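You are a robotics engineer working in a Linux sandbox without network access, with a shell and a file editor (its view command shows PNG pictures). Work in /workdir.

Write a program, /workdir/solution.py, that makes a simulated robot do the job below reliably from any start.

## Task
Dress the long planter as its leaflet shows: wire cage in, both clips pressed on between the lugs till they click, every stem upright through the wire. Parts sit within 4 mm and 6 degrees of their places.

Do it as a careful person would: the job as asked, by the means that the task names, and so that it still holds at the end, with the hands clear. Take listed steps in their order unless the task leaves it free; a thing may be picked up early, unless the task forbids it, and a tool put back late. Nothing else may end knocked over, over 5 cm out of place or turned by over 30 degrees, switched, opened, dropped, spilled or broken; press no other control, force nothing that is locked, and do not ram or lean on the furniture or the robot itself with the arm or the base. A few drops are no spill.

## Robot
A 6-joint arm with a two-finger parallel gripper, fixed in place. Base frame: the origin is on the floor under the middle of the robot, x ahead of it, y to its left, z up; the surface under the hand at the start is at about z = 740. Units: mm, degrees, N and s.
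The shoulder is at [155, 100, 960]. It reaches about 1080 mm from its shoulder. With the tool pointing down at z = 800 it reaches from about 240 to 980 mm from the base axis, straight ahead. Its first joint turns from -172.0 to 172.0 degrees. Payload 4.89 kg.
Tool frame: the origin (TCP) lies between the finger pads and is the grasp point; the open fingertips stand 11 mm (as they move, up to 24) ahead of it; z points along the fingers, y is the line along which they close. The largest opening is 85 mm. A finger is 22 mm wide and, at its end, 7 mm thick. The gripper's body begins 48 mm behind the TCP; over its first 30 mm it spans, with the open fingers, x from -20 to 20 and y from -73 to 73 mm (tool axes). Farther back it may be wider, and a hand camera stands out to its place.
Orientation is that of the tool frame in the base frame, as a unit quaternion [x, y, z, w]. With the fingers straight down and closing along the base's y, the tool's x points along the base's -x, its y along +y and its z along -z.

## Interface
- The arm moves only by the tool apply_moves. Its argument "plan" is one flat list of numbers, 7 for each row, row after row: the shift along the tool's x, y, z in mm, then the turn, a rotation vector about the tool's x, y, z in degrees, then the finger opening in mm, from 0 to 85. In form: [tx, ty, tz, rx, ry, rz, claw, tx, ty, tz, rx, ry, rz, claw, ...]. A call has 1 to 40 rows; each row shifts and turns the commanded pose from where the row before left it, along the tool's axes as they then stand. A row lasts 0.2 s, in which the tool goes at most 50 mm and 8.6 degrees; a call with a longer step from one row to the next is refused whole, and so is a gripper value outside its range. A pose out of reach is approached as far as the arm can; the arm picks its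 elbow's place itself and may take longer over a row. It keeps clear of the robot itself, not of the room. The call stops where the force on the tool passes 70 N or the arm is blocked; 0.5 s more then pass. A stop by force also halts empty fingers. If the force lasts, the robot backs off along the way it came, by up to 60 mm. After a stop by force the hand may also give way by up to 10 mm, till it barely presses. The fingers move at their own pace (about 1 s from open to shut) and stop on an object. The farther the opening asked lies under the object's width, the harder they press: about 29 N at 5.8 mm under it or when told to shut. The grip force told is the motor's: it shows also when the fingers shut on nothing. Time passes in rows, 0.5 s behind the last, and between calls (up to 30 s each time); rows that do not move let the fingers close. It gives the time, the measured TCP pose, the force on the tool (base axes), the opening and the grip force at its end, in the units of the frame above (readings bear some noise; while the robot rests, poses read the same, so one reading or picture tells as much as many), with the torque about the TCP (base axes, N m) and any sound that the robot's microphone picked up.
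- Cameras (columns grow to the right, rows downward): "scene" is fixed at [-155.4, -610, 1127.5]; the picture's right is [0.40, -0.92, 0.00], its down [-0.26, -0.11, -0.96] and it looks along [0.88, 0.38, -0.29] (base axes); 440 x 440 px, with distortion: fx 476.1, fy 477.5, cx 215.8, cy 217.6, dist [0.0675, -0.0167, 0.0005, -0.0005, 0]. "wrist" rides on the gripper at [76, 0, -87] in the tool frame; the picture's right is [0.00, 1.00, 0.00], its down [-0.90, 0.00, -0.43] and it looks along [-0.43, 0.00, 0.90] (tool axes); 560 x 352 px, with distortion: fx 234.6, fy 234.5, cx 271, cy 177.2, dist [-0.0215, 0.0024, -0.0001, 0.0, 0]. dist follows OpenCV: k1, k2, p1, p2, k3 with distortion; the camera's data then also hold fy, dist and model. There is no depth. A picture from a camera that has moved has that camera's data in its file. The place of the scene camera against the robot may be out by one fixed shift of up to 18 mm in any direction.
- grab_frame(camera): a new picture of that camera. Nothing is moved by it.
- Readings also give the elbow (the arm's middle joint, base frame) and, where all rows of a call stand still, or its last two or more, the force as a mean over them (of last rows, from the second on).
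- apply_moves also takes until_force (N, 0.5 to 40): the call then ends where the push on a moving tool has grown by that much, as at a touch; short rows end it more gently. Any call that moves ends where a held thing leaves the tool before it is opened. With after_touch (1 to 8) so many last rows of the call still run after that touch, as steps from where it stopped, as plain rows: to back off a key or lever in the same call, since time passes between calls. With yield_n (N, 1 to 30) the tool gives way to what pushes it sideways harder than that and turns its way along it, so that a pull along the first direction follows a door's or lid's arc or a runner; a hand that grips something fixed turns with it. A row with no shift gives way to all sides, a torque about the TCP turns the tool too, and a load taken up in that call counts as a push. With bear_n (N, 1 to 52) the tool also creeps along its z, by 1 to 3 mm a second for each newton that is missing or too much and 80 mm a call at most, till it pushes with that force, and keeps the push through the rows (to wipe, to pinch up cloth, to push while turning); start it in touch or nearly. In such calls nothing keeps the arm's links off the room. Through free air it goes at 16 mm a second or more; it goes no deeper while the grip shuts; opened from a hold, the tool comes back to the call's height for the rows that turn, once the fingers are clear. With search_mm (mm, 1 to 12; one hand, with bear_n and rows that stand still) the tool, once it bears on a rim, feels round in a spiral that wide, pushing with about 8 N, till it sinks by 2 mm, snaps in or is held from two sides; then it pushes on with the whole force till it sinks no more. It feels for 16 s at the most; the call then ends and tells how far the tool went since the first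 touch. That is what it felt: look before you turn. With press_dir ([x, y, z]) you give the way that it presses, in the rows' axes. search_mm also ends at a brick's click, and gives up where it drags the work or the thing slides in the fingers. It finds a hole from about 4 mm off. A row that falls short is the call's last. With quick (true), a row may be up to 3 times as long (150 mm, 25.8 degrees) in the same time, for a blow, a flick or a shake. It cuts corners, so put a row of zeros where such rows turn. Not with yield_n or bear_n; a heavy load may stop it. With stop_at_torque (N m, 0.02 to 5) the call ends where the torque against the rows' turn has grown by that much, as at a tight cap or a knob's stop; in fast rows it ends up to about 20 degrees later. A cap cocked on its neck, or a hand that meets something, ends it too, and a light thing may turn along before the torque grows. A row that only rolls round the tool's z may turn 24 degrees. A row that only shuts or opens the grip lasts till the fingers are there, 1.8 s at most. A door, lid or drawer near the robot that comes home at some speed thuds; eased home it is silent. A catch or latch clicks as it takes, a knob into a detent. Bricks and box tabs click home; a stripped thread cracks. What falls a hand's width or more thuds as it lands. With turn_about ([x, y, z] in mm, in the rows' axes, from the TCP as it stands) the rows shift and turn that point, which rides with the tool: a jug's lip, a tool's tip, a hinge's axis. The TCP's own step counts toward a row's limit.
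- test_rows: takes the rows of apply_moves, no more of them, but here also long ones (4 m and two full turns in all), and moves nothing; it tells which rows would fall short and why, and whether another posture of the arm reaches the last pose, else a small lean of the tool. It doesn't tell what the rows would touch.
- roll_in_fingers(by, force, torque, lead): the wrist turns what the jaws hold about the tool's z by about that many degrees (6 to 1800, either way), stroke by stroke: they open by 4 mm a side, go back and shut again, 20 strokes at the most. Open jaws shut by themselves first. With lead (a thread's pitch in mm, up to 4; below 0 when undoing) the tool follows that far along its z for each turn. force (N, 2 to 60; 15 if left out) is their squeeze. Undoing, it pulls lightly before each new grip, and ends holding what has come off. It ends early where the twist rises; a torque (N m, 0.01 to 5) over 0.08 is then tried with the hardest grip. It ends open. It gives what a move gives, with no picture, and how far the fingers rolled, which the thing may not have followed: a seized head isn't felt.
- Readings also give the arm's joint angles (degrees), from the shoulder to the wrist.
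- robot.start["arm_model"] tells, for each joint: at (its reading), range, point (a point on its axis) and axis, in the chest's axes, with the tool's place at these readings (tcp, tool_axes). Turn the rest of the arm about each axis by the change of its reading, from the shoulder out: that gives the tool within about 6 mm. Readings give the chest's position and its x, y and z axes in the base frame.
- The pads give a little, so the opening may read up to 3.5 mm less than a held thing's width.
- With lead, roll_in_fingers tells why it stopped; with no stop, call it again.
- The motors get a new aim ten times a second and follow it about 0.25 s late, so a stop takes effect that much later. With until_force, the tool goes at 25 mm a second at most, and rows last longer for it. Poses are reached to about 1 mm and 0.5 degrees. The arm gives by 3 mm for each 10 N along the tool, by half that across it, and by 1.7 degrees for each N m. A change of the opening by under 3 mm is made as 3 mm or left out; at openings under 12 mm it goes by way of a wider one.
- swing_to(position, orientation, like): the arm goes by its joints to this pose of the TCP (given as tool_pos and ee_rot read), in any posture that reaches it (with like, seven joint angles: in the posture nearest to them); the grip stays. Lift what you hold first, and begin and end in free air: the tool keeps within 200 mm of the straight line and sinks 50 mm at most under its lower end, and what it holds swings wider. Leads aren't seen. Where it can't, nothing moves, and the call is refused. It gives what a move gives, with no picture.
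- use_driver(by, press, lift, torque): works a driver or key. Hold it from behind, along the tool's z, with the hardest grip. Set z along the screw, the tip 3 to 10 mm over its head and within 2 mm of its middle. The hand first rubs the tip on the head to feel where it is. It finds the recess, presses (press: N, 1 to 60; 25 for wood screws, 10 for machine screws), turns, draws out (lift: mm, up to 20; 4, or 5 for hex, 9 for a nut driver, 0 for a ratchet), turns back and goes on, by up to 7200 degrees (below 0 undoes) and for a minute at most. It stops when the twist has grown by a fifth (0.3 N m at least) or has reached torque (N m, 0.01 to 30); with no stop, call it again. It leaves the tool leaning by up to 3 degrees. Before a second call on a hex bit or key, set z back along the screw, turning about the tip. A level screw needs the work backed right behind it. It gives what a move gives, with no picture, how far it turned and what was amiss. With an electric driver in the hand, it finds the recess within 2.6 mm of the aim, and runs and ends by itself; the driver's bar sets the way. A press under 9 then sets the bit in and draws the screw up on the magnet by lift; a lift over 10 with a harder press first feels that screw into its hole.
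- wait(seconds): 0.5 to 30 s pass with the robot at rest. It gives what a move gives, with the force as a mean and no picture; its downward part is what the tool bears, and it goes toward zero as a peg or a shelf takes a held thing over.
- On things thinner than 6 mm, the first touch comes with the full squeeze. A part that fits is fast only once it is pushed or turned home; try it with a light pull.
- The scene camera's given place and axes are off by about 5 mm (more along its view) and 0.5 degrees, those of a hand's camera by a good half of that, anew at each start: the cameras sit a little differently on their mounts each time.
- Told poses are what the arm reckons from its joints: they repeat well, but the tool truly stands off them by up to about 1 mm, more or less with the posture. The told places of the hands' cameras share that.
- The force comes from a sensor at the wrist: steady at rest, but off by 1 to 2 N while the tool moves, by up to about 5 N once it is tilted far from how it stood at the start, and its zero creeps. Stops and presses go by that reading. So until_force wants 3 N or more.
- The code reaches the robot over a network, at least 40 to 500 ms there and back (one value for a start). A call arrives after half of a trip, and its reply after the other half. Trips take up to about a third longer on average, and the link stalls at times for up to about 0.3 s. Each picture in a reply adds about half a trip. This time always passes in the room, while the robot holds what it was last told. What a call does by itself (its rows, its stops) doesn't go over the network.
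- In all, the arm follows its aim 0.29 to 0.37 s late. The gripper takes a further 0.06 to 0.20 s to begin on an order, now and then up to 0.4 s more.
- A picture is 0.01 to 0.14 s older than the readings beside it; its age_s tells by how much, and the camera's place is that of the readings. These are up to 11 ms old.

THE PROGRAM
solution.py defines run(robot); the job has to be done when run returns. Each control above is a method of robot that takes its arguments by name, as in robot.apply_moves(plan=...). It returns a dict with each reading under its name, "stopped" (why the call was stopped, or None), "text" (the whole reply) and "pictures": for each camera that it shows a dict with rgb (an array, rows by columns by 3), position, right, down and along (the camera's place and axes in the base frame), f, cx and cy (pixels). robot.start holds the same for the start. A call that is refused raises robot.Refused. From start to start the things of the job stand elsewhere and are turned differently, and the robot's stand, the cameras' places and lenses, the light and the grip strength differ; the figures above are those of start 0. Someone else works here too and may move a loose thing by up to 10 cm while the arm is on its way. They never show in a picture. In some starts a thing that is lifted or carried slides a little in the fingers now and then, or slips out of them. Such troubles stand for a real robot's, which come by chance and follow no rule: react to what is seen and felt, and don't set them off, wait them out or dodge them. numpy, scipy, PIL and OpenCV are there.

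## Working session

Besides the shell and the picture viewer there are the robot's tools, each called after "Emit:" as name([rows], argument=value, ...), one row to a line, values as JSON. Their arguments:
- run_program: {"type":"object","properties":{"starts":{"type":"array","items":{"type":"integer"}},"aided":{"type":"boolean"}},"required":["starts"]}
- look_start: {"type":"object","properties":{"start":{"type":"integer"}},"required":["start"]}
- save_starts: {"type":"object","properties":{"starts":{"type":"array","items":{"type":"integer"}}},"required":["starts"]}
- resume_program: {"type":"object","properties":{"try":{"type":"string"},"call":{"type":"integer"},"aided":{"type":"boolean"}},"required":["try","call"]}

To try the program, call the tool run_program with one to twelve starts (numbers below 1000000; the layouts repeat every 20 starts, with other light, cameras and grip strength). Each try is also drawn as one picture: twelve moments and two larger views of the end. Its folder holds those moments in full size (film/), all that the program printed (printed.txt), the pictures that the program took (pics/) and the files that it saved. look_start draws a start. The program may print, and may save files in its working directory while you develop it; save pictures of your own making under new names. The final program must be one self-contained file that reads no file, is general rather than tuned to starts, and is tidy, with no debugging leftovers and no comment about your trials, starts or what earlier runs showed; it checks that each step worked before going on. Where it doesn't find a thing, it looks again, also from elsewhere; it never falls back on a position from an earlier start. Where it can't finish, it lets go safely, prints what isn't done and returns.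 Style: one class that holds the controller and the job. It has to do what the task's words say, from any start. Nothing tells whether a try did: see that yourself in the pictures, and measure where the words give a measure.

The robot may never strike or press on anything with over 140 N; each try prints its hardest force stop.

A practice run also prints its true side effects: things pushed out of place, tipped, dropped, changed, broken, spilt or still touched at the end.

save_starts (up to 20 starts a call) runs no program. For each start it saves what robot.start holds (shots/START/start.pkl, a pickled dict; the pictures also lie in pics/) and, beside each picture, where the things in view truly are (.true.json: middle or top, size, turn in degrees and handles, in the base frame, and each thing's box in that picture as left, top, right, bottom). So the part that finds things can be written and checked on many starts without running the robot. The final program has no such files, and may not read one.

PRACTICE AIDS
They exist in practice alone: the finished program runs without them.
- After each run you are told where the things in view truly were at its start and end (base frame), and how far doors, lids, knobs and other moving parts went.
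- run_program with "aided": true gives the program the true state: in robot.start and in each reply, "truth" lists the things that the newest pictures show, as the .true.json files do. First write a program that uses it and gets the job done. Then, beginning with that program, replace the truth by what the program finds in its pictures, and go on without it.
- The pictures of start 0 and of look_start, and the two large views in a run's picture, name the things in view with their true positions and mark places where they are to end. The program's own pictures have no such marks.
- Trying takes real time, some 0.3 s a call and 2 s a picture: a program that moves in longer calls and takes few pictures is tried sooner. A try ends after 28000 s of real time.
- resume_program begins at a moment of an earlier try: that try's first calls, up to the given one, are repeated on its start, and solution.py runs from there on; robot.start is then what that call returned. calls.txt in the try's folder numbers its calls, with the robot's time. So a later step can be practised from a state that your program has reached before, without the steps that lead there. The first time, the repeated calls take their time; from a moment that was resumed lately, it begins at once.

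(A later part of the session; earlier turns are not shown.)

```bash
cd /workdir; ls src dev; wc -l src/*.py; cat build.sh; cat dev/drop.py; cat dev/wrap.py
```

```text
dev:
base.py
cal.pkl
clear.py
drop.py
e1.py
e2.py
e3.py
e4.py
e5.py
e6.py
ed.py
eps.pkl
feet.pkl
geo.py
h.py
hist.py
lg.py
multi.py
pl.py
place.pkl
show.py
t1.py
t10.py
t11.py
t12.py
t13.py
t14.py
t14b.py
t15.py
t16.py
t17.py
t18.py
t19.py
t2.py
t20.py
t21.py
t22.py
t23.py
t24.py
t25.py
t26.py
t27.py
t28.py
t29.py
t3.py
t30.py
t31.py
t32.py
t33.py
t34.py
t35.py
t36.py
t37.py
t38.py
t39.py
t4.py
t40.py
t41.py
t42.py
t43.py
t44.py
t45.py
t5.py
t6.py
t7.py
t8.py
t9.py
ts.py
why.py
wrap.py

src:
10_head.py
20_arm.py
30_camera.py
40_parts.py
50_stems.py
55_stray.py
60_plan.py
70_fit.py
80_plant.py
90_run.py
  227 src/10_head.py
  198 src/20_arm.py
  119 src/30_camera.py
  109 src/40_parts.py
  220 src/50_stems.py
   95 src/55_stray.py
  115 src/60_plan.py
  205 src/70_fit.py
  216 src/80_plant.py
   63 src/90_run.py
 1567 total
cd /workdir; cat src/*.py > solution.py; [ "$1" = final ] || cat dev/wrap.py >> solution.py; [ "$1" = drop ] && cat dev/drop.py >> solution.py; python3 -m py_compile solution.py

P_STEM, P_CLIP, P_CAGE = 0.22, 0.5, 0.0
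class PlanterDresser(PlanterDresser):
    calm = 0
    def attempt(self, goals, pace, **options):
        if not hasattr(self, 'rng'): self.rng = np.random.default_rng(int(self.robot.start['pictures']['wrist']['rgb'].sum()))
        if self.held and sys._getframe(2).f_code.co_name == 'ferry' and sys._getframe(3).f_code.co_name != 'put_down':
            self.calm -= 1
            p = P_STEM if self.gap < 10 else P_CLIP if self.gap < 40 else P_CAGE
            if self.calm < 0 and self.rng.random() < p:
                self.calm = 2 if self.gap < 10 else 1
                lengths = np.cumsum([distance(a, b) for a, b in zip([self.tool, *goals], goals)])
                at = self.rng.uniform(10, min(lengths[-1], 420))
                k = int(np.searchsorted(lengths, at))
                a = ([self.tool, *goals])[k]; part = 1 - (lengths[k] - at) / max(distance(a, goals[k]), 1e-6)
                super().attempt([*goals[:k], shifted(a, (goals[k] - a)[:3, 3] * part)], pace)
                print('\nDROP %s at %d/%d' % (self.astray.kind if self.gap < 10 else 'part', at, lengths[-1]), carry(inv(BENCH), (self.tool @ self.held.hold)[:3, 3]).round(), end=' ')
                self.grip(self.gap + 8)
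                self.absorb(self.robot.wait(seconds=1.0))
                self.opening, self.gap = 0, 0
                return 'forced drop'
        return super().attempt(goals, pace, **options)


import pickle, sys, traceback, time
CAP = 750
class Enough(BaseException): pass
class Spy:
    def __init__(s, robot):
        s.r = robot; s.start = robot.start; s.Refused = robot.Refused; s.log = []; s.job = None; s.t0 = time.time()
    def __getattr__(s, name):
        def call(**k):
            if len(s.log) >= CAP or time.time() - s.t0 > 2700: raise Enough()
            d = getattr(s.r, name)(**k)
            f = sys._getframe(1); names = []
            while f and f.f_code.co_name != 'run': names.append(f.f_code.co_name); f = f.f_back
            e = {x: d.get(x) for x in ('stopped', 'time_s', 'tool_pos', 'ee_rot', 'force', 'wrist_torque', 'finger_gap', 'truth')}
            e.update(n=len(s.log) + 1, call=name, where='<'.join(names), heard=[x for x in d['text'].split('\n') if 'heard' in x], opts={a: b for a, b in k.items() if a != 'plan'}, real=time.time() - s.t0)
            j = s.job
            if j: e['state'] = pickle.dumps({k: getattr(j, k) for k in 'mount_error planter cage spare stems stands clipped tool aim gap opening held astray'.split()})
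            s.log.append(e)
            return d
        return call
def run(robot):
    import builtins, io
    np.set_printoptions(suppress=True, precision=1, linewidth=200)
    spy = Spy(robot); job = PlanterDresser(spy); spy.job = job
    out = io.StringIO(); globals()['print'] = lambda *a, **k: builtins.print(*a, **k, file=out)
    try: job.run()
    except Enough: print('CAP')
    except Exception: print(traceback.format_exc()[-700:])
    finally:
        pickle.dump(spy.log, open('log.pkl', 'wb')); open('out.txt', 'w').write(out.getvalue())
        builtins.print(out.getvalue().strip().split('\n')[-1][-200:], len(spy.log), 'calls', job.reply['time_s'], 'cpu %.0f real %.0f' % (time.process_time(), time.time() - spy.t0))
```

```bash
cd /workdir; cat src/10_head.py src/20_arm.py
```

```text
"""Dresses the long planter: wire cage in, two rim clips on, thirteen stems through the wire.

Lengths are in mm and angles in degrees. A pose is a 4 x 4 matrix in the base frame. The frames of
the planter, the cage and the clips have x along the part; a stem's frame has its origin at the
foot and z along the shaft.
"""
import functools
import itertools
from types import SimpleNamespace

import cv2
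import numpy as np
from scipy import ndimage, optimize
from scipy.spatial.transform import Rotation

UP = np.array([0.0, 0.0, 1.0])

# The fixed furniture, in the bench frame, whose x points away from the robot.
BENCH_HEADING = -45.0
BENCH_X, BENCH_Y, BENCH_Z = (420.0, 850.0), (-92.0, 530.0), 740.0
EASEL_LIP, EASEL_Y, EASEL_SLOPE = (847.0, 861.0), (0.0, 435.0), 59.0
SIDE_TABLE_CORNER = (622.0, -107.0, 900.0)
SAFE_Z, CARRY_LIFT, CARRY_ROOM = 965.0, 22.0, 14.0

# The arm and the hand.
CAMERA_AT, CAMERA_TILT = (76.0, 0.0, -87.5), 25.47
SHOULDER, ARM_STRETCH, ROLL_RANGE = (60.0, 0.0, 960.0), (170.0, 808.0), 166.0
WRIST_BEHIND, WRIST_LINK, WRIST_ASIDE = 242.0, 100.0, 134.0

# The parts.
PLANTER_HALF, PLANTER_RIM, PLANTER_FLOOR, PLANTER_CORNER = (132.7, 58.3), 85.7, 5.5, 16.0
PLANTER_WALL, LUGS_X, LUGS_Y = 3.3, (95.3, 115.2), 62.5
CAGE_HALF, CAGE_DECKS, CAGE_POSTS = (121.7, 49.1), (10.0, 73.0), (45.0, 121.7)
CAGE_PITCH, CAGE_ROW, CELL_PLAY = 15.0, 13.0, 5.2
HANDLE_X, HANDLE_TOP = 22.5, 98.7
CLIP_HALF, CLIP_BAR, CLIP_BLOCK = (65.5, 7.0), 16.0, 33.0
CLIP_PROFILE = [((-45, 7.3), (45, 7.3)), ((65.5, 1), (65.5, 15)), ((65, 15), (17, 15)), ((14, 17), (14, 33)),
                ((14, 33), (-14, 33)), ((-14, 33), (-14, 17)), ((-17, 15), (-65, 15)), ((-65.5, 15), (-65.5, 1))]
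CLIP_X, CLIP_SEAT = 105.2, 74.5
CAGE_GRIP, CAGE_WIDTH, CLIP_GRIP, CLIP_WIDTH = 102.0, 47.6, 24.5, 28.0

# Ways to hold a clip: the tool's pitch against it, and how far the fingertips pass the middle of its block.
CLIP_GRASP, FALLEN_CLIP_GRASPS = (20, 3.0), ((45, -2.8), (-45, -2.8), (60, 0.3), (-60, 0.3), (90, 5.0))

# A stem's head is given by its radius at some heights over the foot.
HEADS = {
    "dahlia": ((170, 8), (171, 22), (176, 25.5), (186, 23), (195, 16), (200, 5)),
    "orange": ((156, 4), (159, 12), (164, 20.5), (167, 20), (176, 10)),
    "sprig": ((140, 5), (143, 14), (150, 18), (175, 16), (190, 10), (200, 3)),
    "white": ((128, 5), (131, 14), (137, 20.5), (143, 18), (147, 10)),
    "red": ((110, 4), (114, 11), (123, 20.5), (131, 18), (136, 10)),
}
STEM_RADIUS, STEM_WIDTH, STAND_FLOOR, STAND_TOP, STAND_MARGIN = 2.5, 5, 5.0, 46.0, 19.0

# Ways to hold a stem by its shaft: the tool's slant against the shaft, and the grip's height over the foot.
GRASPS = {
    "dahlia": ((45, 130), (55, 138), (35, 120), (65, 144)),
    "orange": ((45, 126), (55, 130), (35, 114), (65, 138)),
    "sprig": ((45, 124), (35, 119), (55, 128)),
    "white": ((45, 103), (55, 110), (65, 114)),
    "red": ((55, 98.5), (48, 97.5), (65, 100)),
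}
# Further ways, that serve only to move a fallen stem to where the hand has more room.
RESCUE_GRASPS = ((80, 95), (95, 95), (60, 70), (90, 70), (60, 45), (90, 45))
FOOT_BLUR, MOST_SLIDE = 1.5, 30.0
GRIP_ACROSS, GRIP_DEPTH, PARTED, BACK_OFF = -6.0, 5.0, 15, 50.0
RETREAT = ((0, 0), (0.3, 0), (0.6, 0), (1, 0), (1, 30), (1, 60))

# A stem cannot balance on its foot, so it is set down leaning a little towards a corner of its cell.
REST_FOOT, REST_LEAN = 1.2, 1.5
MOST_OFF, MOST_TILT = 4.0, 6.0

# How long the robot goes on trying, in seconds.
PATIENCE = 2700

# The leaflet's stems in its order: the kind and the cells. The planter's y points away from the robot.
LEAFLET = [
    ("dahlia", [(0.0, 0.0)]),
    ("orange", [(45.0, 0.0), (-45.0, 0.0)]),
    ("sprig", [(90.0, 0.0), (-90.0, 0.0)]),
    ("white", [(22.5, 39.0), (22.5, -39.0), (-22.5, 39.0), (-22.5, -39.0)]),
    ("red", [(67.5, 39.0), (-67.5, 39.0), (67.5, -39.0), (-67.5, -39.0)]),
]

# Layers of a picture that bring out one kind of thing, from the logarithms of red, green and blue.
LAYERS = {
    "grey": lambda r, g, b: (r + g + b) / 3,
    "warm": lambda r, g, b: 1.5 * r - 0.8 * b,
    "red": lambda r, g, b: r,
    "wire": lambda r, g, b: g - r,
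    "yellow": lambda r, g, b: g - b,
    "shaft": lambda r, g, b: np.maximum(g - 0.6 * r - 0.4 * b - 1.2 * np.maximum(b - r, 0), 0),
}

# How a part's outline stands out from afar, given a layer's values inside, on and outside it; the
# least ratings of that, and of the part's match from close by.
OUTLINES = {
    "cage": SimpleNamespace(layer="wire", half=CAGE_HALF, top=CAGE_DECKS[1] + 1, rough=0.4, sure=0.16,
                            contrast=lambda inner, on, outer: np.tanh((on - outer) / 0.1)),
    "planter": SimpleNamespace(layer="grey", half=PLANTER_HALF, top=PLANTER_RIM + 1, rough=0.5, sure=0.5,
                               contrast=lambda inner, on, outer: np.tanh((on - inner) / 0.3) + np.tanh((on - outer) / 0.3)),
    "clip": SimpleNamespace(layer="warm", half=CLIP_HALF, top=CLIP_BAR, rough=0.35, sure=0.42,
                            contrast=lambda inner, on, outer: np.tanh((outer - inner) / 0.6)),
}


def unit(v):
    return v / np.linalg.norm(v, axis=-1, keepdims=True)


def turn(rotvec):
    return Rotation.from_rotvec(np.asarray(rotvec, float), degrees=True).as_matrix()


def pose(at=(0, 0, 0), axes=np.eye(3)):
    out = np.eye(4)
    out[:3, :3], out[:3, 3] = axes, at
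    return out


def flat(x, y, z, yaw=0.0):
    return pose((x, y, z), turn(UP * yaw))


def nudge(step):
    """The pose for a shift and a rotation vector, given as six numbers."""
    return pose(step[:3], turn(step[3:]))


def carry(frame, points):
    return np.asarray(points, float) @ frame[:3, :3].T + frame[:3, 3]


def heading(angle):
    return np.array([np.cos(np.radians(angle)), np.sin(np.radians(angle)), 0.0])


def bearing(v):
    return np.degrees(np.arctan2(v[1], v[0]))


def wrap(angle, period=360.0):
    return (angle + period / 2) % period - period / 2


def along_lines(lines, spacing):
    """Points and tangents spread over line segments."""
    points, tangents = [], []
    for a, b in np.asarray(lines, float):
        count = max(1, round(np.linalg.norm(b - a) / spacing))
        points += [a + (b - a) * (i + 0.5) / count for i in range(count)]
        tangents += [unit(b - a)] * count
    return np.array(points), np.array(tangents)


def rectangle(half, z, corner=0.0):
    """The sides of a level rectangle, counterclockwise, without its corners."""
    (a, b), c = half, corner
    return [((-a + c, -b, z), (a - c, -b, z)), ((a, -b + c, z), (a, b - c, z)),
            ((a - c, b, z), (-a + c, b, z)), ((-a, b - c, z), (-a, -b + c, z))]


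def rotation_vector(axes):
    return Rotation.from_matrix(axes).as_rotvec(degrees=True)


def tilt(frame):
    return np.degrees(np.arccos(np.clip(frame[2, 2], -1, 1)))


def standing(foot, axis, facing):
    """A stem's pose from its foot and its axis. Were it set upright, its x would have the bearing `facing`."""
    return pose(foot, turn(unit(UP + unit(axis)) * 180) @ turn(UP * (facing + 180)))


def pointing_down(at, yaw, pitch=0.0):
    """The tool with its camera behind it as it faces `yaw`, the fingers swung forward by `pitch`."""
    return pose(at, turn(UP * yaw) @ turn((0, 180 - pitch, 0)))


def facing_away(frame):
    """Of a part's two like poses, the one whose y points away from the robot."""
    return frame if frame[:3, 1] @ heading(BENCH_HEADING) > 0 else frame @ flat(0, 0, 0, 180)


def distance(a, b):
    return np.linalg.norm((a - b)[:3, 3])


def nearest_cell(point):
    """The middle of the mesh's cell round a point, in the cage's frame."""
    rows = np.floor(point[1] / CAGE_ROW) + np.array([0, 1])
    cells = [((np.round(point[0] / CAGE_PITCH - row % 2 / 2) + row % 2 / 2) * CAGE_PITCH, row * CAGE_ROW) for row in rows]
    return min(cells, key=lambda cell: np.linalg.norm(point[:2] - cell))


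def widest(kind):
    """The height and the radius of a head where it is widest."""
    return max(HEADS[kind], key=lambda ring: ring[1])


def stem_points(kind):
    """Points on a stem, and on below its foot as far as it may slide in the fingers."""
    shaft = np.arange(-MOST_SLIDE, HEADS[kind][0][0], 10)[:, None] * UP
    return np.vstack([shaft] + [UP * height + radius * heading(a) for height, radius in HEADS[kind] for a in range(0, 360, 60)])


def shifted(frame, by):
    return pose(by) @ frame


def outside(a, b):
    """The signed distance from a right-angled corner, given those from its two faces."""
    return np.hypot(np.maximum(a, 0), np.maximum(b, 0)) + np.minimum(np.maximum(a, b), 0)


AROUND = unit(np.array([way for way in itertools.product((-1, 0, 1), repeat=3) if any(way)]))
MOUNT = pose(CAMERA_AT, turn((0, -CAMERA_TILT, 0)) @ turn(UP * 90))
BENCH = flat(0, 0, 0, BENCH_HEADING)
LAID_DOWN = pose((-70, -15, STEM_RADIUS), turn((0, 83, 0)) @ turn(UP * 180))
ON_ITS_SIDE = pose((0, -11, CLIP_HALF[1]), turn((-90, 0, 0)))
inv = np.linalg.inv


class PlanterDresser:
    """Holds the arm's controller, the camera work and the steps of the job."""

    def __init__(self, robot):
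        self.robot = robot
        self.clicks = self.reaches = 0
        self.absorb(robot.start)
        self.aim, self.opening = self.tool, 85.0
        self.held = self.astray = None
        self.mount_error = np.eye(4)
        self.wires = self.cage_wires()
        self.planter = self.cage = self.spare = None
        self.clipped, self.stems, self.stands = [], [], []

    # ------------------------------------------------------------------ the arm

    def absorb(self, reply):
        self.reply = reply
        self.tool = pose(reply["tool_pos"], Rotation.from_quat(reply["ee_rot"]).as_matrix())
        self.gap = reply["finger_gap"]
        self.clicks += "snap" in reply["text"]

    def attempt(self, goals, pace, **options):
        """Leads the tool through the poses, `pace` mm a row. Tells why it was stopped, or None."""
        path = [self.aim]
        for goal in goals:
            start = path[-1]
            shift, swing = (goal - start)[:3, 3], rotation_vector(start[:3, :3].T @ goal[:3, :3])
            count = int(max(np.linalg.norm(shift) / pace, np.linalg.norm(swing) / min(8, pace / 2.5))) + 1
            path += [pose(start[:3, 3] + shift * part, start[:3, :3] @ turn(swing * part))
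                     for part in np.arange(1, count + 1) / count]
        steps = [inv(a) @ b for a, b in zip(path, path[1:])]
        rows = [[*step[:3, 3], *rotation_vector(step[:3, :3]), self.opening] for step in steps]
        for first in range(0, len(rows), 40):
            self.absorb(self.robot.apply_moves(plan=np.ravel(rows[first:first + 40]).tolist(), **options))
            if self.reply["stopped"]:
                self.aim = self.tool
                return self.reply["stopped"]
            if distance(self.tool, path[min(first + 40, len(rows))]) > 8:
                self.aim = self.tool
                raise RuntimeError("the arm fell short of a pose")
        # Rows count from the arm's own aim, which is not told. The pose reached scatters round it.
        miss = inv(path[-1]) @ self.tool
        miss = np.r_[miss[:3, 3], rotation_vector(miss[:3, :3])]
        self.aim = path[-1] @ nudge(0.35 * miss) if np.linalg.norm(miss) < 3 else self.tool
        return None

    def move(self, *goals, pace=45.0):
        stopped = self.attempt(goals, pace)
        if stopped:
            raise RuntimeError(f"the arm was stopped: {stopped}")

    def feel(self, goals, pace, force):
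        """Moves till the push has grown by `force`. Tells whether something was met."""
        stopped = self.attempt(goals, pace, until_force=force)
        if stopped and "held" in stopped:
            raise RuntimeError(f"the arm was stopped: {stopped}")
        return bool(stopped)

    def grip(self, opening):
        self.opening = float(opening)
        self.absorb(self.robot.apply_moves(plan=[0.0] * 6 + [self.opening]))
        if opening > 0:
            self.held = None

    @staticmethod
    def roll_of(tool):
        """How far the hand is turned about the vertical from facing the bench."""
        return wrap(bearing(np.cross(tool[:3, 1], UP)) - BENCH_HEADING)

    def pulled_in(self, tool, pivot, axis):
        """The pose, turned about a line by no more than it takes to bring it within reach, or None."""
        for angle in sorted(np.arange(-40, 41, 2), key=abs):
            turned = pose(pivot, turn(unit(axis) * angle)) @ pose(-pivot) @ tool
            if self.in_reach(turned):
                return turned
        return None

    def bulk(self):
        """Points on the hand and on what it holds, in the tool frame."""
        load = [carry(self.held.hold, self.held.points)] if self.held else []
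        return np.vstack([self.hand_points(round(self.gap)), *load])

    def lifted(self, tool, lift):
        """The pose, lifted and then leaning about its lowest point by what it takes to be within reach."""
        tool = shifted(tool, UP * lift)
        points, wrist = carry(tool, self.bulk()), self.wrist(tool)[0][0]
        lowest = points[points[:, 2].argmin()]
        leaning = self.pulled_in(tool, lowest, np.cross(wrist - lowest, SHOULDER - wrist))
        return tool if leaning is None else leaning

    def raised(self, tool):
        """The pose, lifted as far as needed for the hand and its load to pass over all that stands."""
        return self.lifted(tool, max(0.0, SAFE_Z - carry(tool, self.bulk())[:, 2].min()))

    def between(self, start, end, shift, angle):
        """Poses on the line between two, at most this far apart, with the wrist turning the way that its range allows."""
        rolls = self.roll_of(start), self.roll_of(end)
        first, last = turn(-UP * rolls[0]) @ start[:3, :3], turn(-UP * rolls[1]) @ end[:3, :3]
        swing = rotation_vector(first.T @ last)
        count = int(max(np.ptp(rolls) / angle, np.linalg.norm(swing) / angle, distance(start, end) / shift)) + 1
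        return [pose(start[:3, 3] + part * (end - start)[:3, 3], turn(UP * np.interp(part, (0, 1), rolls)) @ first @ turn(swing * part))
                for part in np.arange(count + 1) / count]

    def travel(self, goal):
        """Goes up, across and down to a pose."""
        self.move(*map(self.raised, self.between(self.raised(self.tool), self.raised(goal), 130, 21)), goal)

    def ferry(self, *goals):
        """Carries the held thing by way of the poses, no higher than it has to be, so that it cannot fall far."""
        points, blocks = self.bulk(), self.obstacles()

        def lift_for(tool):
            rooms = []
            for lift in range(0, 250, 12):
                rooms.append(self.clearance(self.lifted(tool, lift), points, blocks))
                if rooms[-1] > CARRY_ROOM:
                    return lift
            return 12 * np.argmax(np.array(rooms) > max(rooms) - 1)

        path = [tool for ends in zip((self.tool, *goals), goals) for tool in self.between(*ends, 24, 7.5)[:-1]] + [goals[-1]]
        lifts = ndimage.maximum_filter1d([lift_for(tool) for tool in path], 3)
        self.move(*map(self.lifted, path, lifts), goals[-1], pace=25)

    # ------------------------------------------------------------------ room for the hand

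    @staticmethod
    def fingertip(gap):
        return np.interp(gap, (0, 36, 48, 85), (24, 21.5, 20.5, 11))

    @functools.cache
    def hand_points(self, gap):
        """Points on the fingers, the gripper, the camera and the wrist, in the tool frame."""
        tip, pad = self.fingertip(gap), gap / 2
        out, back = np.interp(gap, (0, 37, 85), (62, 67, 69)), np.interp(gap, (0, 37, 85), (-64, -73, -87))
        finger = [(tip, -11, 11, pad, pad + 7), (tip - 12, -11, 11, pad, pad + 10), (tip - 36, -11, 11, pad, pad + 12),
                  (tip - 45, -14, 14, pad, pad + 30), (back + 4, -14, 14, 30, out), (back - 6, -14, 14, 30, out)]
        link = [(tip - 40, -20, 20, pad, pad + 14), (-78, -20, 20, 0, 22)]
        body = [(-78, -32, 32, 0, 40), (-100, -37, 37, 0, 38), (-200, -40, 40, 0, 40), (-300, -45, 45, 0, 45)]
        camera = [(-84, 37, 96, 0, 14), (-116, 37, 96, 0, 14)]
        plug = [(-80, -54, -31, 0, 20), (-125, -54, -31, 0, 20)]
        points = []
        for sections, spacing in ((finger, 6), (link, 12), (body, 24), (camera, 16), (plug, 15)):
            sections = np.array(sections, float)
            for z in np.linspace(sections[0, 0], sections[-1, 0], round(np.ptp(sections[:, 0]) / spacing) + 1):
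                x0, x1, y0, y1 = (np.interp(-z, -sections[:, 0], column) for column in sections.T[1:])
                points += [(x, side * y, z) for x in np.linspace(x0, x1, 4) for y in np.linspace(y0, y1, 3) for side in (1, -1)]
        return np.array(points)

    @staticmethod
    def wrist(tool):
        """The middles of the two wrist joints before the last, how far the arm stretches and the last joint's angle."""
        out = carry(tool, -WRIST_BEHIND * UP) - SHOULDER
        aside = heading(bearing(out) + np.degrees(np.arccos(min(WRIST_ASIDE / np.hypot(*out[:2]), 1))))
        link = unit(np.cross(aside, tool[:3, 2]))
        second = out + WRIST_LINK * link
        first = second - WRIST_ASIDE * aside
        return np.array([first, second]) + SHOULDER, np.linalg.norm(first), bearing(link @ tool[:3, :3])

    def in_reach(self, tool):
        """Whether the arm can get there, with its last joint turned the short way from facing the bench."""
        _, stretch, joint = self.wrist(tool)
        return ARM_STRETCH[0] < stretch < ARM_STRETCH[1] and abs(joint) < ROLL_RANGE and abs(joint - self.roll_of(tool)) < 90

    def obstacles(self, without=None):
        """Upright blocks round all that stands on the bench, as rows of: top's middle, yaw, half sizes, rounding."""
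        blocks = list(self.stands)
        for stem in self.stems:
            if stem is not without:
                firm = 0.7 if stem.kind == "sprig" else 1.0
                blocks += [(*carry(stem.pose, UP * height), 0, 0, 0, firm * radius)
                           for height, radius in HEADS[stem.kind] if height >= widest(stem.kind)[0]]
        parts = [(0, 0, PLANTER_FLOOR + CAGE_DECKS[1] + 1, *CAGE_HALF)]
        for side in (1, -1):
            parts += [(0, side * PLANTER_HALF[1], PLANTER_RIM, PLANTER_HALF[0], 2),
                      (side * PLANTER_HALF[0], 0, PLANTER_RIM, 2, PLANTER_HALF[1]),
                      (side * HANDLE_X, 0, PLANTER_FLOOR + HANDLE_TOP + 1, 1.5, 13),
                      (side * CLIP_X, 0, CLIP_SEAT + CLIP_BAR, *CLIP_HALF[::-1]),
                      (side * CLIP_X, 0, CLIP_SEAT + CLIP_BLOCK, 7, 14)]
        yaw = np.radians(bearing(self.planter[:3, 0]))
        # Brushing the planter harms less than brushing a stem, so its parts are taken a little smaller.
        return np.array(blocks + [(*carry(self.planter, part[:3]) - 3 * UP, yaw, *part[3:], 0) for part in parts])

    def clearance(self, tool, points, blocks):
        """The least distance from the wrist and from points in the tool frame to the blocks and the furniture."""
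        points = np.vstack([carry(tool, points)] + [joint + 60 * AROUND for joint in self.wrist(tool)[0]])
        x, y, z = carry(inv(BENCH), points).T
        slope = np.radians(EASEL_SLOPE)
        easel = np.max([EASEL_LIP[0] - x, EASEL_Y[0] - y, y - EASEL_Y[1],
                        (z - EASEL_LIP[1]) * np.cos(slope) - (x - EASEL_LIP[0]) * np.sin(slope)], 0)
        side_table = np.max([SIDE_TABLE_CORNER[0] - x, y - SIDE_TABLE_CORNER[1], z - SIDE_TABLE_CORNER[2]], 0)
        least = min(easel.min() - 2, side_table.min() - 8, z.min() - BENCH_Z)
        for *top, yaw, long, short, rounding in blocks:
            reach = long + short + rounding + 20
            near = points[(z < top[2] + 20) & (np.abs(points[:, 0] - top[0]) < reach)] - top
            if len(near):
                along = np.abs(near[:, 0] * np.cos(yaw) + near[:, 1] * np.sin(yaw)) - long
                across = np.abs(near[:, 1] * np.cos(yaw) - near[:, 0] * np.sin(yaw)) - short
                least = min(least, outside(outside(along, across) - rounding, near[:, 2]).min())
        return least
```

```bash
cd /workdir; cat src/50_stems.py src/55_stray.py src/90_run.py
```

```text
    # ------------------------------------------------------------------ finding stems

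    def shaft_rating(self, view, points, tangent, blur):
        """How much the picture looks like a shaft at these points, green or dark against the light, from 0 to 1."""
        pixels, scale = self.project(view, points)
        reach = scale * (STEM_RADIUS + 1) + blur
        left, on, right = self.across(view, "shaft", blur, points, tangent, reach)
        green = on - (left + right) / 2 - 0.3 * np.abs(left - right)
        left, on, right = self.across(view, "grey", blur, points, tangent, reach)
        dark = 0.2 * (np.minimum(left, right) - on - 0.2)
        return np.tanh(3 * np.maximum(np.maximum(green, dark), 0)) * self.in_sight(view, pixels)

    def fit_shaft(self, views, stem, heights, seen=None, blurs=(2.0, 1.0), oddity=lambda foot, axis: 0.0):
        """Shifts and tilts a stem's pose till its shaft matches at these heights, of which each view has `seen` some."""
        seen = np.ones((len(views), len(heights))) if seen is None else seen
        middle = pose(UP * heights.mean())

        def moved(s):
            return stem @ middle @ nudge([s[0], s[1], 0, s[2], s[3], 0]) @ inv(middle)

        def ratings(trial, blur):
            return seen * [self.shaft_rating(view, carry(trial, heights[:, None] * UP), trial[:3, 2], blur) for view in views]

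        def score(trial, blur):
            return ratings(trial, blur).sum() - oddity(trial[:3, 3], trial[:3, 2])

        for blur in blurs:
            stem = moved(self.climb(lambda s: score(moved(s), blur) - 0.01 * s @ s, (1, 1, 1.5, 1.5)))
        return stem, ratings(stem, blurs[-1]).sum(1) / np.maximum(seen.sum(1), 1)

    def shaft_candidates(self, views, middle, reach):
        """Places round `middle` where all pictures show an upright shaft over the stand's top."""
        cell = 2.0
        grid = np.mgrid[-reach:reach:cell, -reach:reach:cell].transpose(1, 2, 0) + middle[:2]
        votes = np.zeros((len(views),) + grid.shape[:2])
        for vote, view in zip(votes, views):
            for height in range(50, 110, 6):
                points = np.dstack([grid, np.full(vote.shape, BENCH_Z + STAND_FLOOR + height)])
                vote += self.shaft_rating(view, points, UP, 1.5) / 10
        score = np.sqrt(votes).mean(0) ** 2
        peaks = (score == ndimage.maximum_filter(score, 7)) & (score > 0.06)
        return [flat(*place, BENCH_Z + STAND_FLOOR) for place in grid[peaks][np.argsort(-score[peaks])][:25]]

    def head_rating(self, view, stem, kind):
        """The share of the place of this kind's head that has its colour, or None if it is out of sight."""
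        low, high = HEADS[kind][0][0], HEADS[kind][-1][0]
        spots = [(0, 0, 0)] + [radius * heading(a) for radius in (5, 10) for a in range(0, 360, 45)]
        pixels = self.project(view, carry(stem, np.array(spots) + UP * min((low + high) / 2, low + 18)))[0]
        if not self.in_sight(view, pixels).all():
            return None
        wire, yellow, grey = (self.sample(view, layer, 1.0, pixels) for layer in ("wire", "yellow", "grey"))
        red, green = -wire, 0.6 * wire + 0.4 * yellow
        return np.mean({
            "dahlia": (red > 0.35) & (red < 1.2) & (yellow < 0.17),
            "orange": (red > 0.65) & (yellow > 0.1),
            "sprig": (green > 0.06) & (red < 0.02),
            "white": 0.8 * ((green < 0.08) & (red < 0.25) & (grey > np.median(view.log) - 0.4)),
            "red": (red > 0.85) & (yellow < 0.15),
        }[kind])

    def name_stem(self, views, stem):
        """The kind whose head the pictures show on this shaft, and how surely."""
        votes = {}
        for kind in HEADS:
            ratings = [rating for view in views if (rating := self.head_rating(view, stem, kind)) is not None]
            votes[kind] = np.mean(np.sqrt(ratings)) ** 2 if len(ratings) > 1 else 0.0
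        kind = max(votes, key=votes.get)
        return kind, votes[kind]

    def stems_in(self, views, middle):
        """The stems that stand round `middle` outside the planter."""
        found = []
        for place in self.shaft_candidates(views, middle, 200):
            stem, _ = self.fit_shaft(views, place, np.arange(STAND_TOP, 108, 2))
            kind, _ = self.name_stem(views, stem)
            stem, ratings = self.fit_shaft(views, stem, np.arange(STAND_TOP, HEADS[kind][0][0] - 8, 2), blurs=(1.0,))
            kind, sureness = self.name_stem(views, stem)
            shaft = np.mean(np.sqrt(ratings)) ** 2 * (2.5 if kind == "sprig" else 1)
            if shaft > 0.18 and sureness > 0.45 and tilt(stem) < 9 and not self.over_planter(stem[:3, 3]):
                found.append(SimpleNamespace(kind=kind, pose=stem, score=shaft * sureness, cell=None, missed=[]))
        return found

    # ------------------------------------------------------------------ measuring stems

    def over_planter(self, point):
        return (np.abs(carry(inv(self.planter), point)[:2]) < PLANTER_HALF).all()

    def bare_heights(self, stem):
        """The heights over the foot at which a standing stem's shaft can be seen."""
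        return np.arange(6 if self.over_planter(stem.pose[:3, 3]) else STAND_TOP, HEADS[stem.kind][0][0] - 4, 2.0)

    def visible(self, eye, points, stem):
        """Which points of a stem no head, no other shaft, the planter or the side table hides from the eye."""
        def at(z):
            part = np.maximum((z - points[..., 2:]) / (eye[2] - points[..., 2:]), 0)
            return points + part * (eye - points), part[..., 0] > 0

        crossing, below = at(self.planter[2, 3] + PLANTER_RIM)
        x, y, _ = np.moveaxis(np.abs(carry(inv(self.planter), crossing)), -1, 0)
        inside = (x < CLIP_X - CLIP_HALF[1] - 3) & (y < PLANTER_HALF[1] - 4)
        beyond = (x > PLANTER_HALF[0] + 4) | (y > PLANTER_HALF[1] + 4)
        clear = ~below | (inside if self.over_planter(stem.pose[:3, 3]) else beyond)
        x, y, _ = np.moveaxis(carry(inv(BENCH), at(SIDE_TABLE_CORNER[2])[0]), -1, 0)
        clear &= (x < SIDE_TABLE_CORNER[0]) | (y > SIDE_TABLE_CORNER[1])
        rays = unit(points - eye)
        for other in self.stems:
            foot, axis = other.pose[:3, 3], other.pose[:3, 2]
            for height, radius in HEADS[other.kind]:
                crossing, below = at(foot[2] + height)
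                clear &= ~below | (np.linalg.norm(crossing - foot - axis * height, axis=-1) > radius + 2)
            if other is not stem:
                normal = np.cross(axis, rays)
                height = (np.cross(eye - foot, rays) * normal).sum(-1) / (normal ** 2).sum(-1)
                clear &= (np.abs(unit(normal) @ (foot - eye)) > 6.5) | (height < 0) | (height > HEADS[other.kind][0][0])
        return clear

    @staticmethod
    def insight(eye, stem, heights):
        """What a view of a shaft at these heights tells about the places of its foot and of its point 100 mm up."""
        ray = carry(stem, UP * 70) - eye
        side = unit(np.cross(UP, ray))[:2]
        rows = np.hstack([np.outer(1 - heights / 100, side), np.outer(heights / 100, side)])
        return rows.T @ rows * np.hypot(*unit(ray)[:2]) * 250 ** 2 / (ray @ ray)

    @staticmethod
    def doubt(insights):
        """About how many mm a fit to views with these insights may be off."""
        return np.trace(inv(sum(insights) + 1e-3 * np.eye(4))) ** 0.5

    def viewpoints_for(self, stem):
        """Tool poses for looking at a standing stem: the pair that tells most, then the best from other sides."""
        heights = self.bare_heights(stem)
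        points = carry(stem.pose, heights[:, None] * UP)
        tools, insights = [], []
        for roll in range(-150, 151, 15):
            for slant in (22, 34, 46):
                tool = self.viewpoint(points.mean(0), BENCH_HEADING + roll, slant)
                if self.in_reach(tool) and self.clearance(tool, self.hand_points(85), []) > 20:
                    eye = carry(tool, CAMERA_AT)
                    tools.append(tool)
                    insights.append(self.insight(eye, stem.pose, heights[self.visible(eye, points, stem)]) * (1 - abs(roll) / 900))

        def doubt(chosen):
            return self.doubt([insights[i] for i in chosen])

        def worst_doubt(added):
            """The doubt with one more view, should an earlier one have shown nothing, nor those like it."""
            return max(doubt([i for i in (*chosen, added) if abs(rolls[i] - rolls[blind]) > 20]) for blind in chosen)

        rolls = [self.roll_of(tool) for tool in tools]
        chosen = sorted(min(itertools.combinations(range(len(tools)), 2), key=doubt),
                        key=lambda i: abs(rolls[i] - self.roll_of(self.tool)))
        while len(chosen) < 5:
            chosen.append(min(set(range(len(tools))) - set(chosen), key=worst_doubt))
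        return [tools[i] for i in chosen]

    def oddity(self, cell, feet, axes):
        """How unlikely a stem that was set into this cell is to stand so: far from its rest, or through other cells."""
        if not cell:
            return 0.0
        odd = 0.7 * np.log1p(np.sum((feet - self.at_rest(cell)[:3, 3])[..., :2] ** 2, -1) / 4)
        for deck in CAGE_DECKS:
            off = np.linalg.norm((feet + axes * deck - carry(self.cage, (*cell, 0)))[..., :2], axis=-1)
            odd = odd + np.clip(off - CELL_PLAY, 0, 2.5) ** 2
        return odd

    def fit_standing(self, stem, views, reach):
        """The likeliest pose of a standing stem within `reach` of its cell or place, and how well the pictures show it."""
        heights, eyes = self.bare_heights(stem), [view.told[:3, 3] for view in views]
        deck, oddity = CAGE_DECKS[1], functools.partial(self.oddity, stem.cell)
        pivot = carry(self.cage, (*stem.cell, deck)) if stem.cell else carry(stem.pose, UP * deck)
        steps = range(-reach, reach + 1, 2)
        pivots = pivot + np.array([[(x, y, 0)] for x in steps for y in steps if np.hypot(x, y) < reach + 0.5])
        axes = unit(UP + 0.045 * np.array([(x, y, 0) for x in range(-4, 5) for y in range(-4, 5) if np.hypot(x, y) < 4.5]))
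        points = pivots[:, None] + axes[:, None] * (heights[::3, None] - deck)
        score = -oddity(pivots - axes * deck, axes) - 0.1 * np.linalg.norm(pivots - pivot, axis=-1)
        for view, eye in zip(views, eyes):
            seen = self.visible(eye, points[:, [len(axes) // 2]], stem)
            score = score + 3 * np.sum(self.shaft_rating(view, points, UP, 2.0) * seen, -1)
        place, axis = np.unravel_index(score.argmax(), score.shape)
        fitted = standing(pivots[place, 0] - axes[axis] * deck, axes[axis], 0)
        for blur in (2.0, 1.0):
            points = carry(fitted, heights[:, None] * UP)
            seen = np.array([self.visible(eye, points, stem) * self.in_sight(view, self.project(view, points)[0])
                             for view, eye in zip(views, eyes)])
            fitted, ratings = self.fit_shaft(views, fitted, heights, seen, (blur,), oddity)
        shown = ratings > (0.09 if stem.kind == "sprig" else 0.15)
        doubt = self.doubt([self.insight(eye, fitted, heights[(row > 0.5) & good]) for eye, row, good in zip(eyes, seen, shown)])
        self.debug = ratings, seen.sum(1), doubt  # debug
        clear = doubt < 2.2 and tilt(fitted) < 20 and np.linalg.norm(carry(fitted, UP * deck) - pivot) < reach + 1.5
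        return SimpleNamespace(pose=fitted @ pose(UP * (stem.pose - fitted)[2, 3]), score=ratings @ seen.sum(1), clear=clear, doubt=doubt)

    def measure_stem(self, stem, content=lambda: True):
        """Looks at a standing stem from side after side, till it shows well and the result is `content`.

        Updates its pose and those of its neighbours. Gives the views, or None if it is not there.
        A planted stem whose shaft is too dim is known by its head.
        """
        views = []
        for tool in self.viewpoints_for(stem):
            self.travel(tool)
            views.append(self.snap())
            if len(views) > 1:
                fit = self.fit_standing(stem, views, 6 if stem.cell else 14)
                if fit.clear:
                    stem.pose = fit.pose
                    if content() or len(views) > 3:
                        break
        if not fit.clear:
            wide = self.fit_standing(stem, views, 24)
            if wide.clear and wide.score > 1.5 * fit.score:
                stem.pose = wide.pose
            elif not stem.cell or sum((self.head_rating(view, stem.pose, stem.kind) or 0) > 0.4 for view in views) < 2:
                return None
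        for other in self.stems:
            if 0 < distance(other.pose, stem.pose) < 80:
                fit = self.fit_standing(other, views, 6 if other.cell else 14)
                other.pose = fit.pose if fit.clear else other.pose
        return views


    # ------------------------------------------------------------------ finding a fallen stem

    def unexplained(self, view, points):
        """Whether the picture shows these points, and no known stem before or behind them."""
        if "free" not in view.layers:
            view.layers["free"] = np.ones(view.log.shape[:2], np.uint8)
            for stem in self.stems:
                head = np.array(HEADS[stem.kind])
                heights = np.arange(0, head[-1, 0], 2.0)
                pixels, scale = self.project(view, carry(stem.pose, heights[:, None] * UP))
                for pixel, radius in zip(pixels, scale[:, 0] * (np.interp(heights, *head.T, left=STEM_RADIUS) + 2)):
                    cv2.circle(view.layers["free"], pixel.round().astype(int).tolist(), int(radius) + 1, 0, -1)
        pixels = self.project(view, points)[0]
        free = ndimage.map_coordinates(view.layers["free"], np.moveaxis(pixels[..., ::-1], -1, 0), order=0)
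        return free * self.in_sight(view, pixels)

    def agreed(self, views, points, ratings):
        """How well the pictures agree that a thing is at these points, given each one's ratings."""
        seen = np.array([self.unexplained(view, points) for view in views])
        return ((np.sqrt(ratings) * seen).sum(0) / np.maximum(seen.sum(0), 0.7 * len(views))) ** 2

    def stray_rating(self, views, points, tangents, blur):
        return self.agreed(views, points, [self.shaft_rating(view, points, tangents, blur) for view in views])

    def stray_lines(self, views, middle):
        """The poses of the best few pieces of shaft round `middle` that belong to no known stem."""
        y = carry(inv(BENCH), middle)[1]
        grid = np.mgrid[BENCH_X[0] - 20:BENCH_X[1]:4, y - 150:y + 150:4, BENCH_Z + 3:BENCH_Z + 150:5]
        grid = carry(BENCH, np.moveaxis(grid, 0, -1))
        greens = [self.sample(view, "shaft", 1.0, pixels) - self.sample(view, "shaft", 4.0, pixels)
                  for view, pixels in ((view, self.project(view, grid)[0]) for view in views)]
        votes = self.agreed(views, grid, np.tanh(4 * np.maximum(greens, 0)))
        peaks = (votes == ndimage.maximum_filter(votes, 5)) & (votes > 0.01)
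        axes = np.array([heading(yaw) * np.cos(rise) + UP * np.sin(rise) for rise in np.radians(np.arange(0, 89, 4))
                         for yaw in np.arange(0, 360, 4 / np.cos(rise))])
        lines = []
        for seed in grid[peaks][np.argsort(-votes[peaks])][:40]:
            points = seed + axes[:, None] * np.arange(-64, 65, 8)[:, None]
            ratings = self.stray_rating(views, points, axes[:, None], 1.2) * (points[..., 2] > BENCH_Z)
            ratings = ndimage.uniform_filter1d(np.sqrt(ratings), 11, mode="constant") ** 2
            axis, step = np.unravel_index(ratings.argmax(), ratings.shape)
            lines.append((ratings.max(), standing(points[axis, step], axes[axis], 0)))
        best = []
        for score, line in sorted(lines, key=lambda item: -item[0]):
            if score > 0.05 and all(np.hypot(*(inv(other) @ line)[:2, 3]) > 20 for other in best):
                best.append(line)
                print("line %.2f" % score, carry(inv(BENCH), line[:3, 3]).round(), "t%d" % tilt(line), end=" ")  # debug
        return best[:3]

    def along_line(self, views, line, kind):
        """The likeliest pose of a stem of this kind on a line, and how well its shaft and its head show."""
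        bare, (height, radius) = HEADS[kind][0][0], widest(kind)
        options = []
        for way in (line, line @ nudge([0, 0, 0, 180, 0, 0])):
            heights = np.arange(-bare - 20, bare, 1.0)
            profile = self.stray_rating(views, carry(way, heights[:, None] * UP), way[:3, 2], 1.0)
            for foot in range(20, bare + 21):
                stem = way @ pose(UP * heights[foot])
                shaft, beyond = profile[foot:foot + bare - 4].mean(), profile[foot - 20:foot].mean()
                head = np.mean([self.head_rating(view, stem, kind) or 0 for view in views])
                sunk = max(BENCH_Z + 0.6 * radius * np.hypot(*stem[:2, 2]) - carry(stem, UP * height)[2], BENCH_Z - 8 - stem[2, 3], 0)
                end = profile[foot:foot + 20].mean() - beyond
                options.append(((shaft + 0.3 * end) / (profile.max() + 0.05) + 0.4 * head - 0.05 * sunk, stem, shaft, head))
        return max(options, key=lambda option: option[0])[1:]

    def measure_stray(self, kind, line):
        """Looks at a piece of shaft from close by. Gives the pose of the stem that it belongs to, or None."""
        tools = [self.viewpoint(line[:3, 3], BENCH_HEADING + roll, slant) for roll, slant in ((-80, 30), (0, -5), (0, 35), (80, 30))]
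        views = []
        for tool in tools:
            if self.in_reach(tool) and self.clearance(tool, self.hand_points(85), []) > 20:
                self.travel(tool)
                views.append(self.snap())
        heights = np.arange(-40, 41, 2.0)
        for blurs in ((3.0, 2.0, 1.0), (1.0,)):
            seen = np.array([self.unexplained(view, carry(line, heights[:, None] * UP)) for view in views])
            line = self.fit_shaft(views, line, heights, seen, blurs)[0]
            stem, shaft, head = self.along_line(views, line, kind)
            half = HEADS[kind][0][0] / 2
            line, heights = stem @ pose(UP * half), np.arange(3 - half, half - 5, 2.0)
        print("stray %.2f %.2f" % (shaft, head), carry(inv(BENCH), stem[:3, 3]).round(), (stem[:3, 2] @ BENCH[:3, :3] * 100).round())  # debug
        return stem if shaft > 0.1 and head > 0.2 else None

    def sweep_bench(self, near):
        """Pieces of unknown shafts, from one part of the bench after another, first near a point."""
        middles = [carry(BENCH, (np.mean(BENCH_X) - 30, np.mean(BENCH_Y) + shift, BENCH_Z + 40)) for shift in (-200, 0, 200)]
        for middle in sorted(middles, key=lambda middle: np.linalg.norm(middle - near)):
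            views = [self.look(middle, BENCH_HEADING + roll, slant, 400) for roll, slant in ((-80, 25), (-25, 5), (25, 25), (80, 20))]
            yield from self.stray_lines(views, middle)

    def find_stray(self, kind, near, expected):
        """The pose of a fallen stem of this kind, on the expected lines or anywhere on the bench, or None."""
        stems = (self.measure_stray(kind, line) for line in itertools.chain(expected, self.sweep_bench(near)))
        return next((stem for stem in stems if stem is not None), None)

    # ------------------------------------------------------------------ the job

    def put_down(self):
        """Frees the hand: a part goes back to where it was taken, and a stem is laid on the free spot."""
        if self.held and self.gap > 2:
            home = self.held.home
            self.ferry(shifted(self.tool, UP * CARRY_LIFT), self.bring(shifted(home, UP * 20)))
            self.feel([self.bring(shifted(home, -UP * 5))], 1.5, 3)
            if self.astray:
                self.astray.pose = home
        if self.opening == 0:
            self.let_go()

    def persist(self, name, step, *arguments):
        """Tries a step till it has worked, a few times at most. Tells whether it has."""
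        for _ in range(6):
            try:
                return step(*arguments) is not False
            except (RuntimeError, self.robot.Refused) as trouble:
                print(f"{name}: {trouble}")
            try:
                self.put_down()
            except (RuntimeError, self.robot.Refused):
                self.grip(self.gap + 15)
        return False

    def places(self):
        """The kinds and cells in the leaflet's order, from the end nearer to the easel, while there is most room."""
        side = np.sign(heading(BENCH_HEADING) @ self.planter[:3, 0]) or 1.0
        return [(kind, (side * x + 0.0, y)) for kind, cells in LEAFLET for x, y in cells]

    def take_stock(self):
        self.survey_stems()
        self.note_stands()

    def dress(self):
        """Goes through the leaflet, then over the stems again till none has had to be touched. Gives what is not done."""
        steps = [("finding the cage", self.learn_camera), ("setting the cage in", self.set_cage),
                 ("finding the stems", self.take_stock),
                 ("the first clip", lambda: self.set_clip(1)), ("the second clip", lambda: self.set_clip(-1)),
                 ("finding the planter", self.locate_planter)]
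        for index, (name, step) in enumerate(steps):
            if not self.persist(name, step):
                return [name for name, _ in steps[index:]] + ["all stems"]
        for share in (0.85, 0.97, 0.97):
            reaches, undone = self.reaches, []
            for kind, cell in self.places():
                name = f"the {kind} stem at {cell[0]:g}, {cell[1]:g}"
                if self.reply["time_s"] > PATIENCE or not self.persist(name, self.plant, kind, cell, share):
                    undone.append(name)
            if self.reaches == reaches:
                break
        return undone

    def run(self):
        undone = self.dress()
        self.persist("clearing the hand", lambda: self.move(shifted(self.raised(self.tool), UP * 50)))
        print(f"Not done: {'; '.join(undone)}." if undone else "The planter is dressed.")


def run(robot):
    PlanterDresser(robot).run()
```

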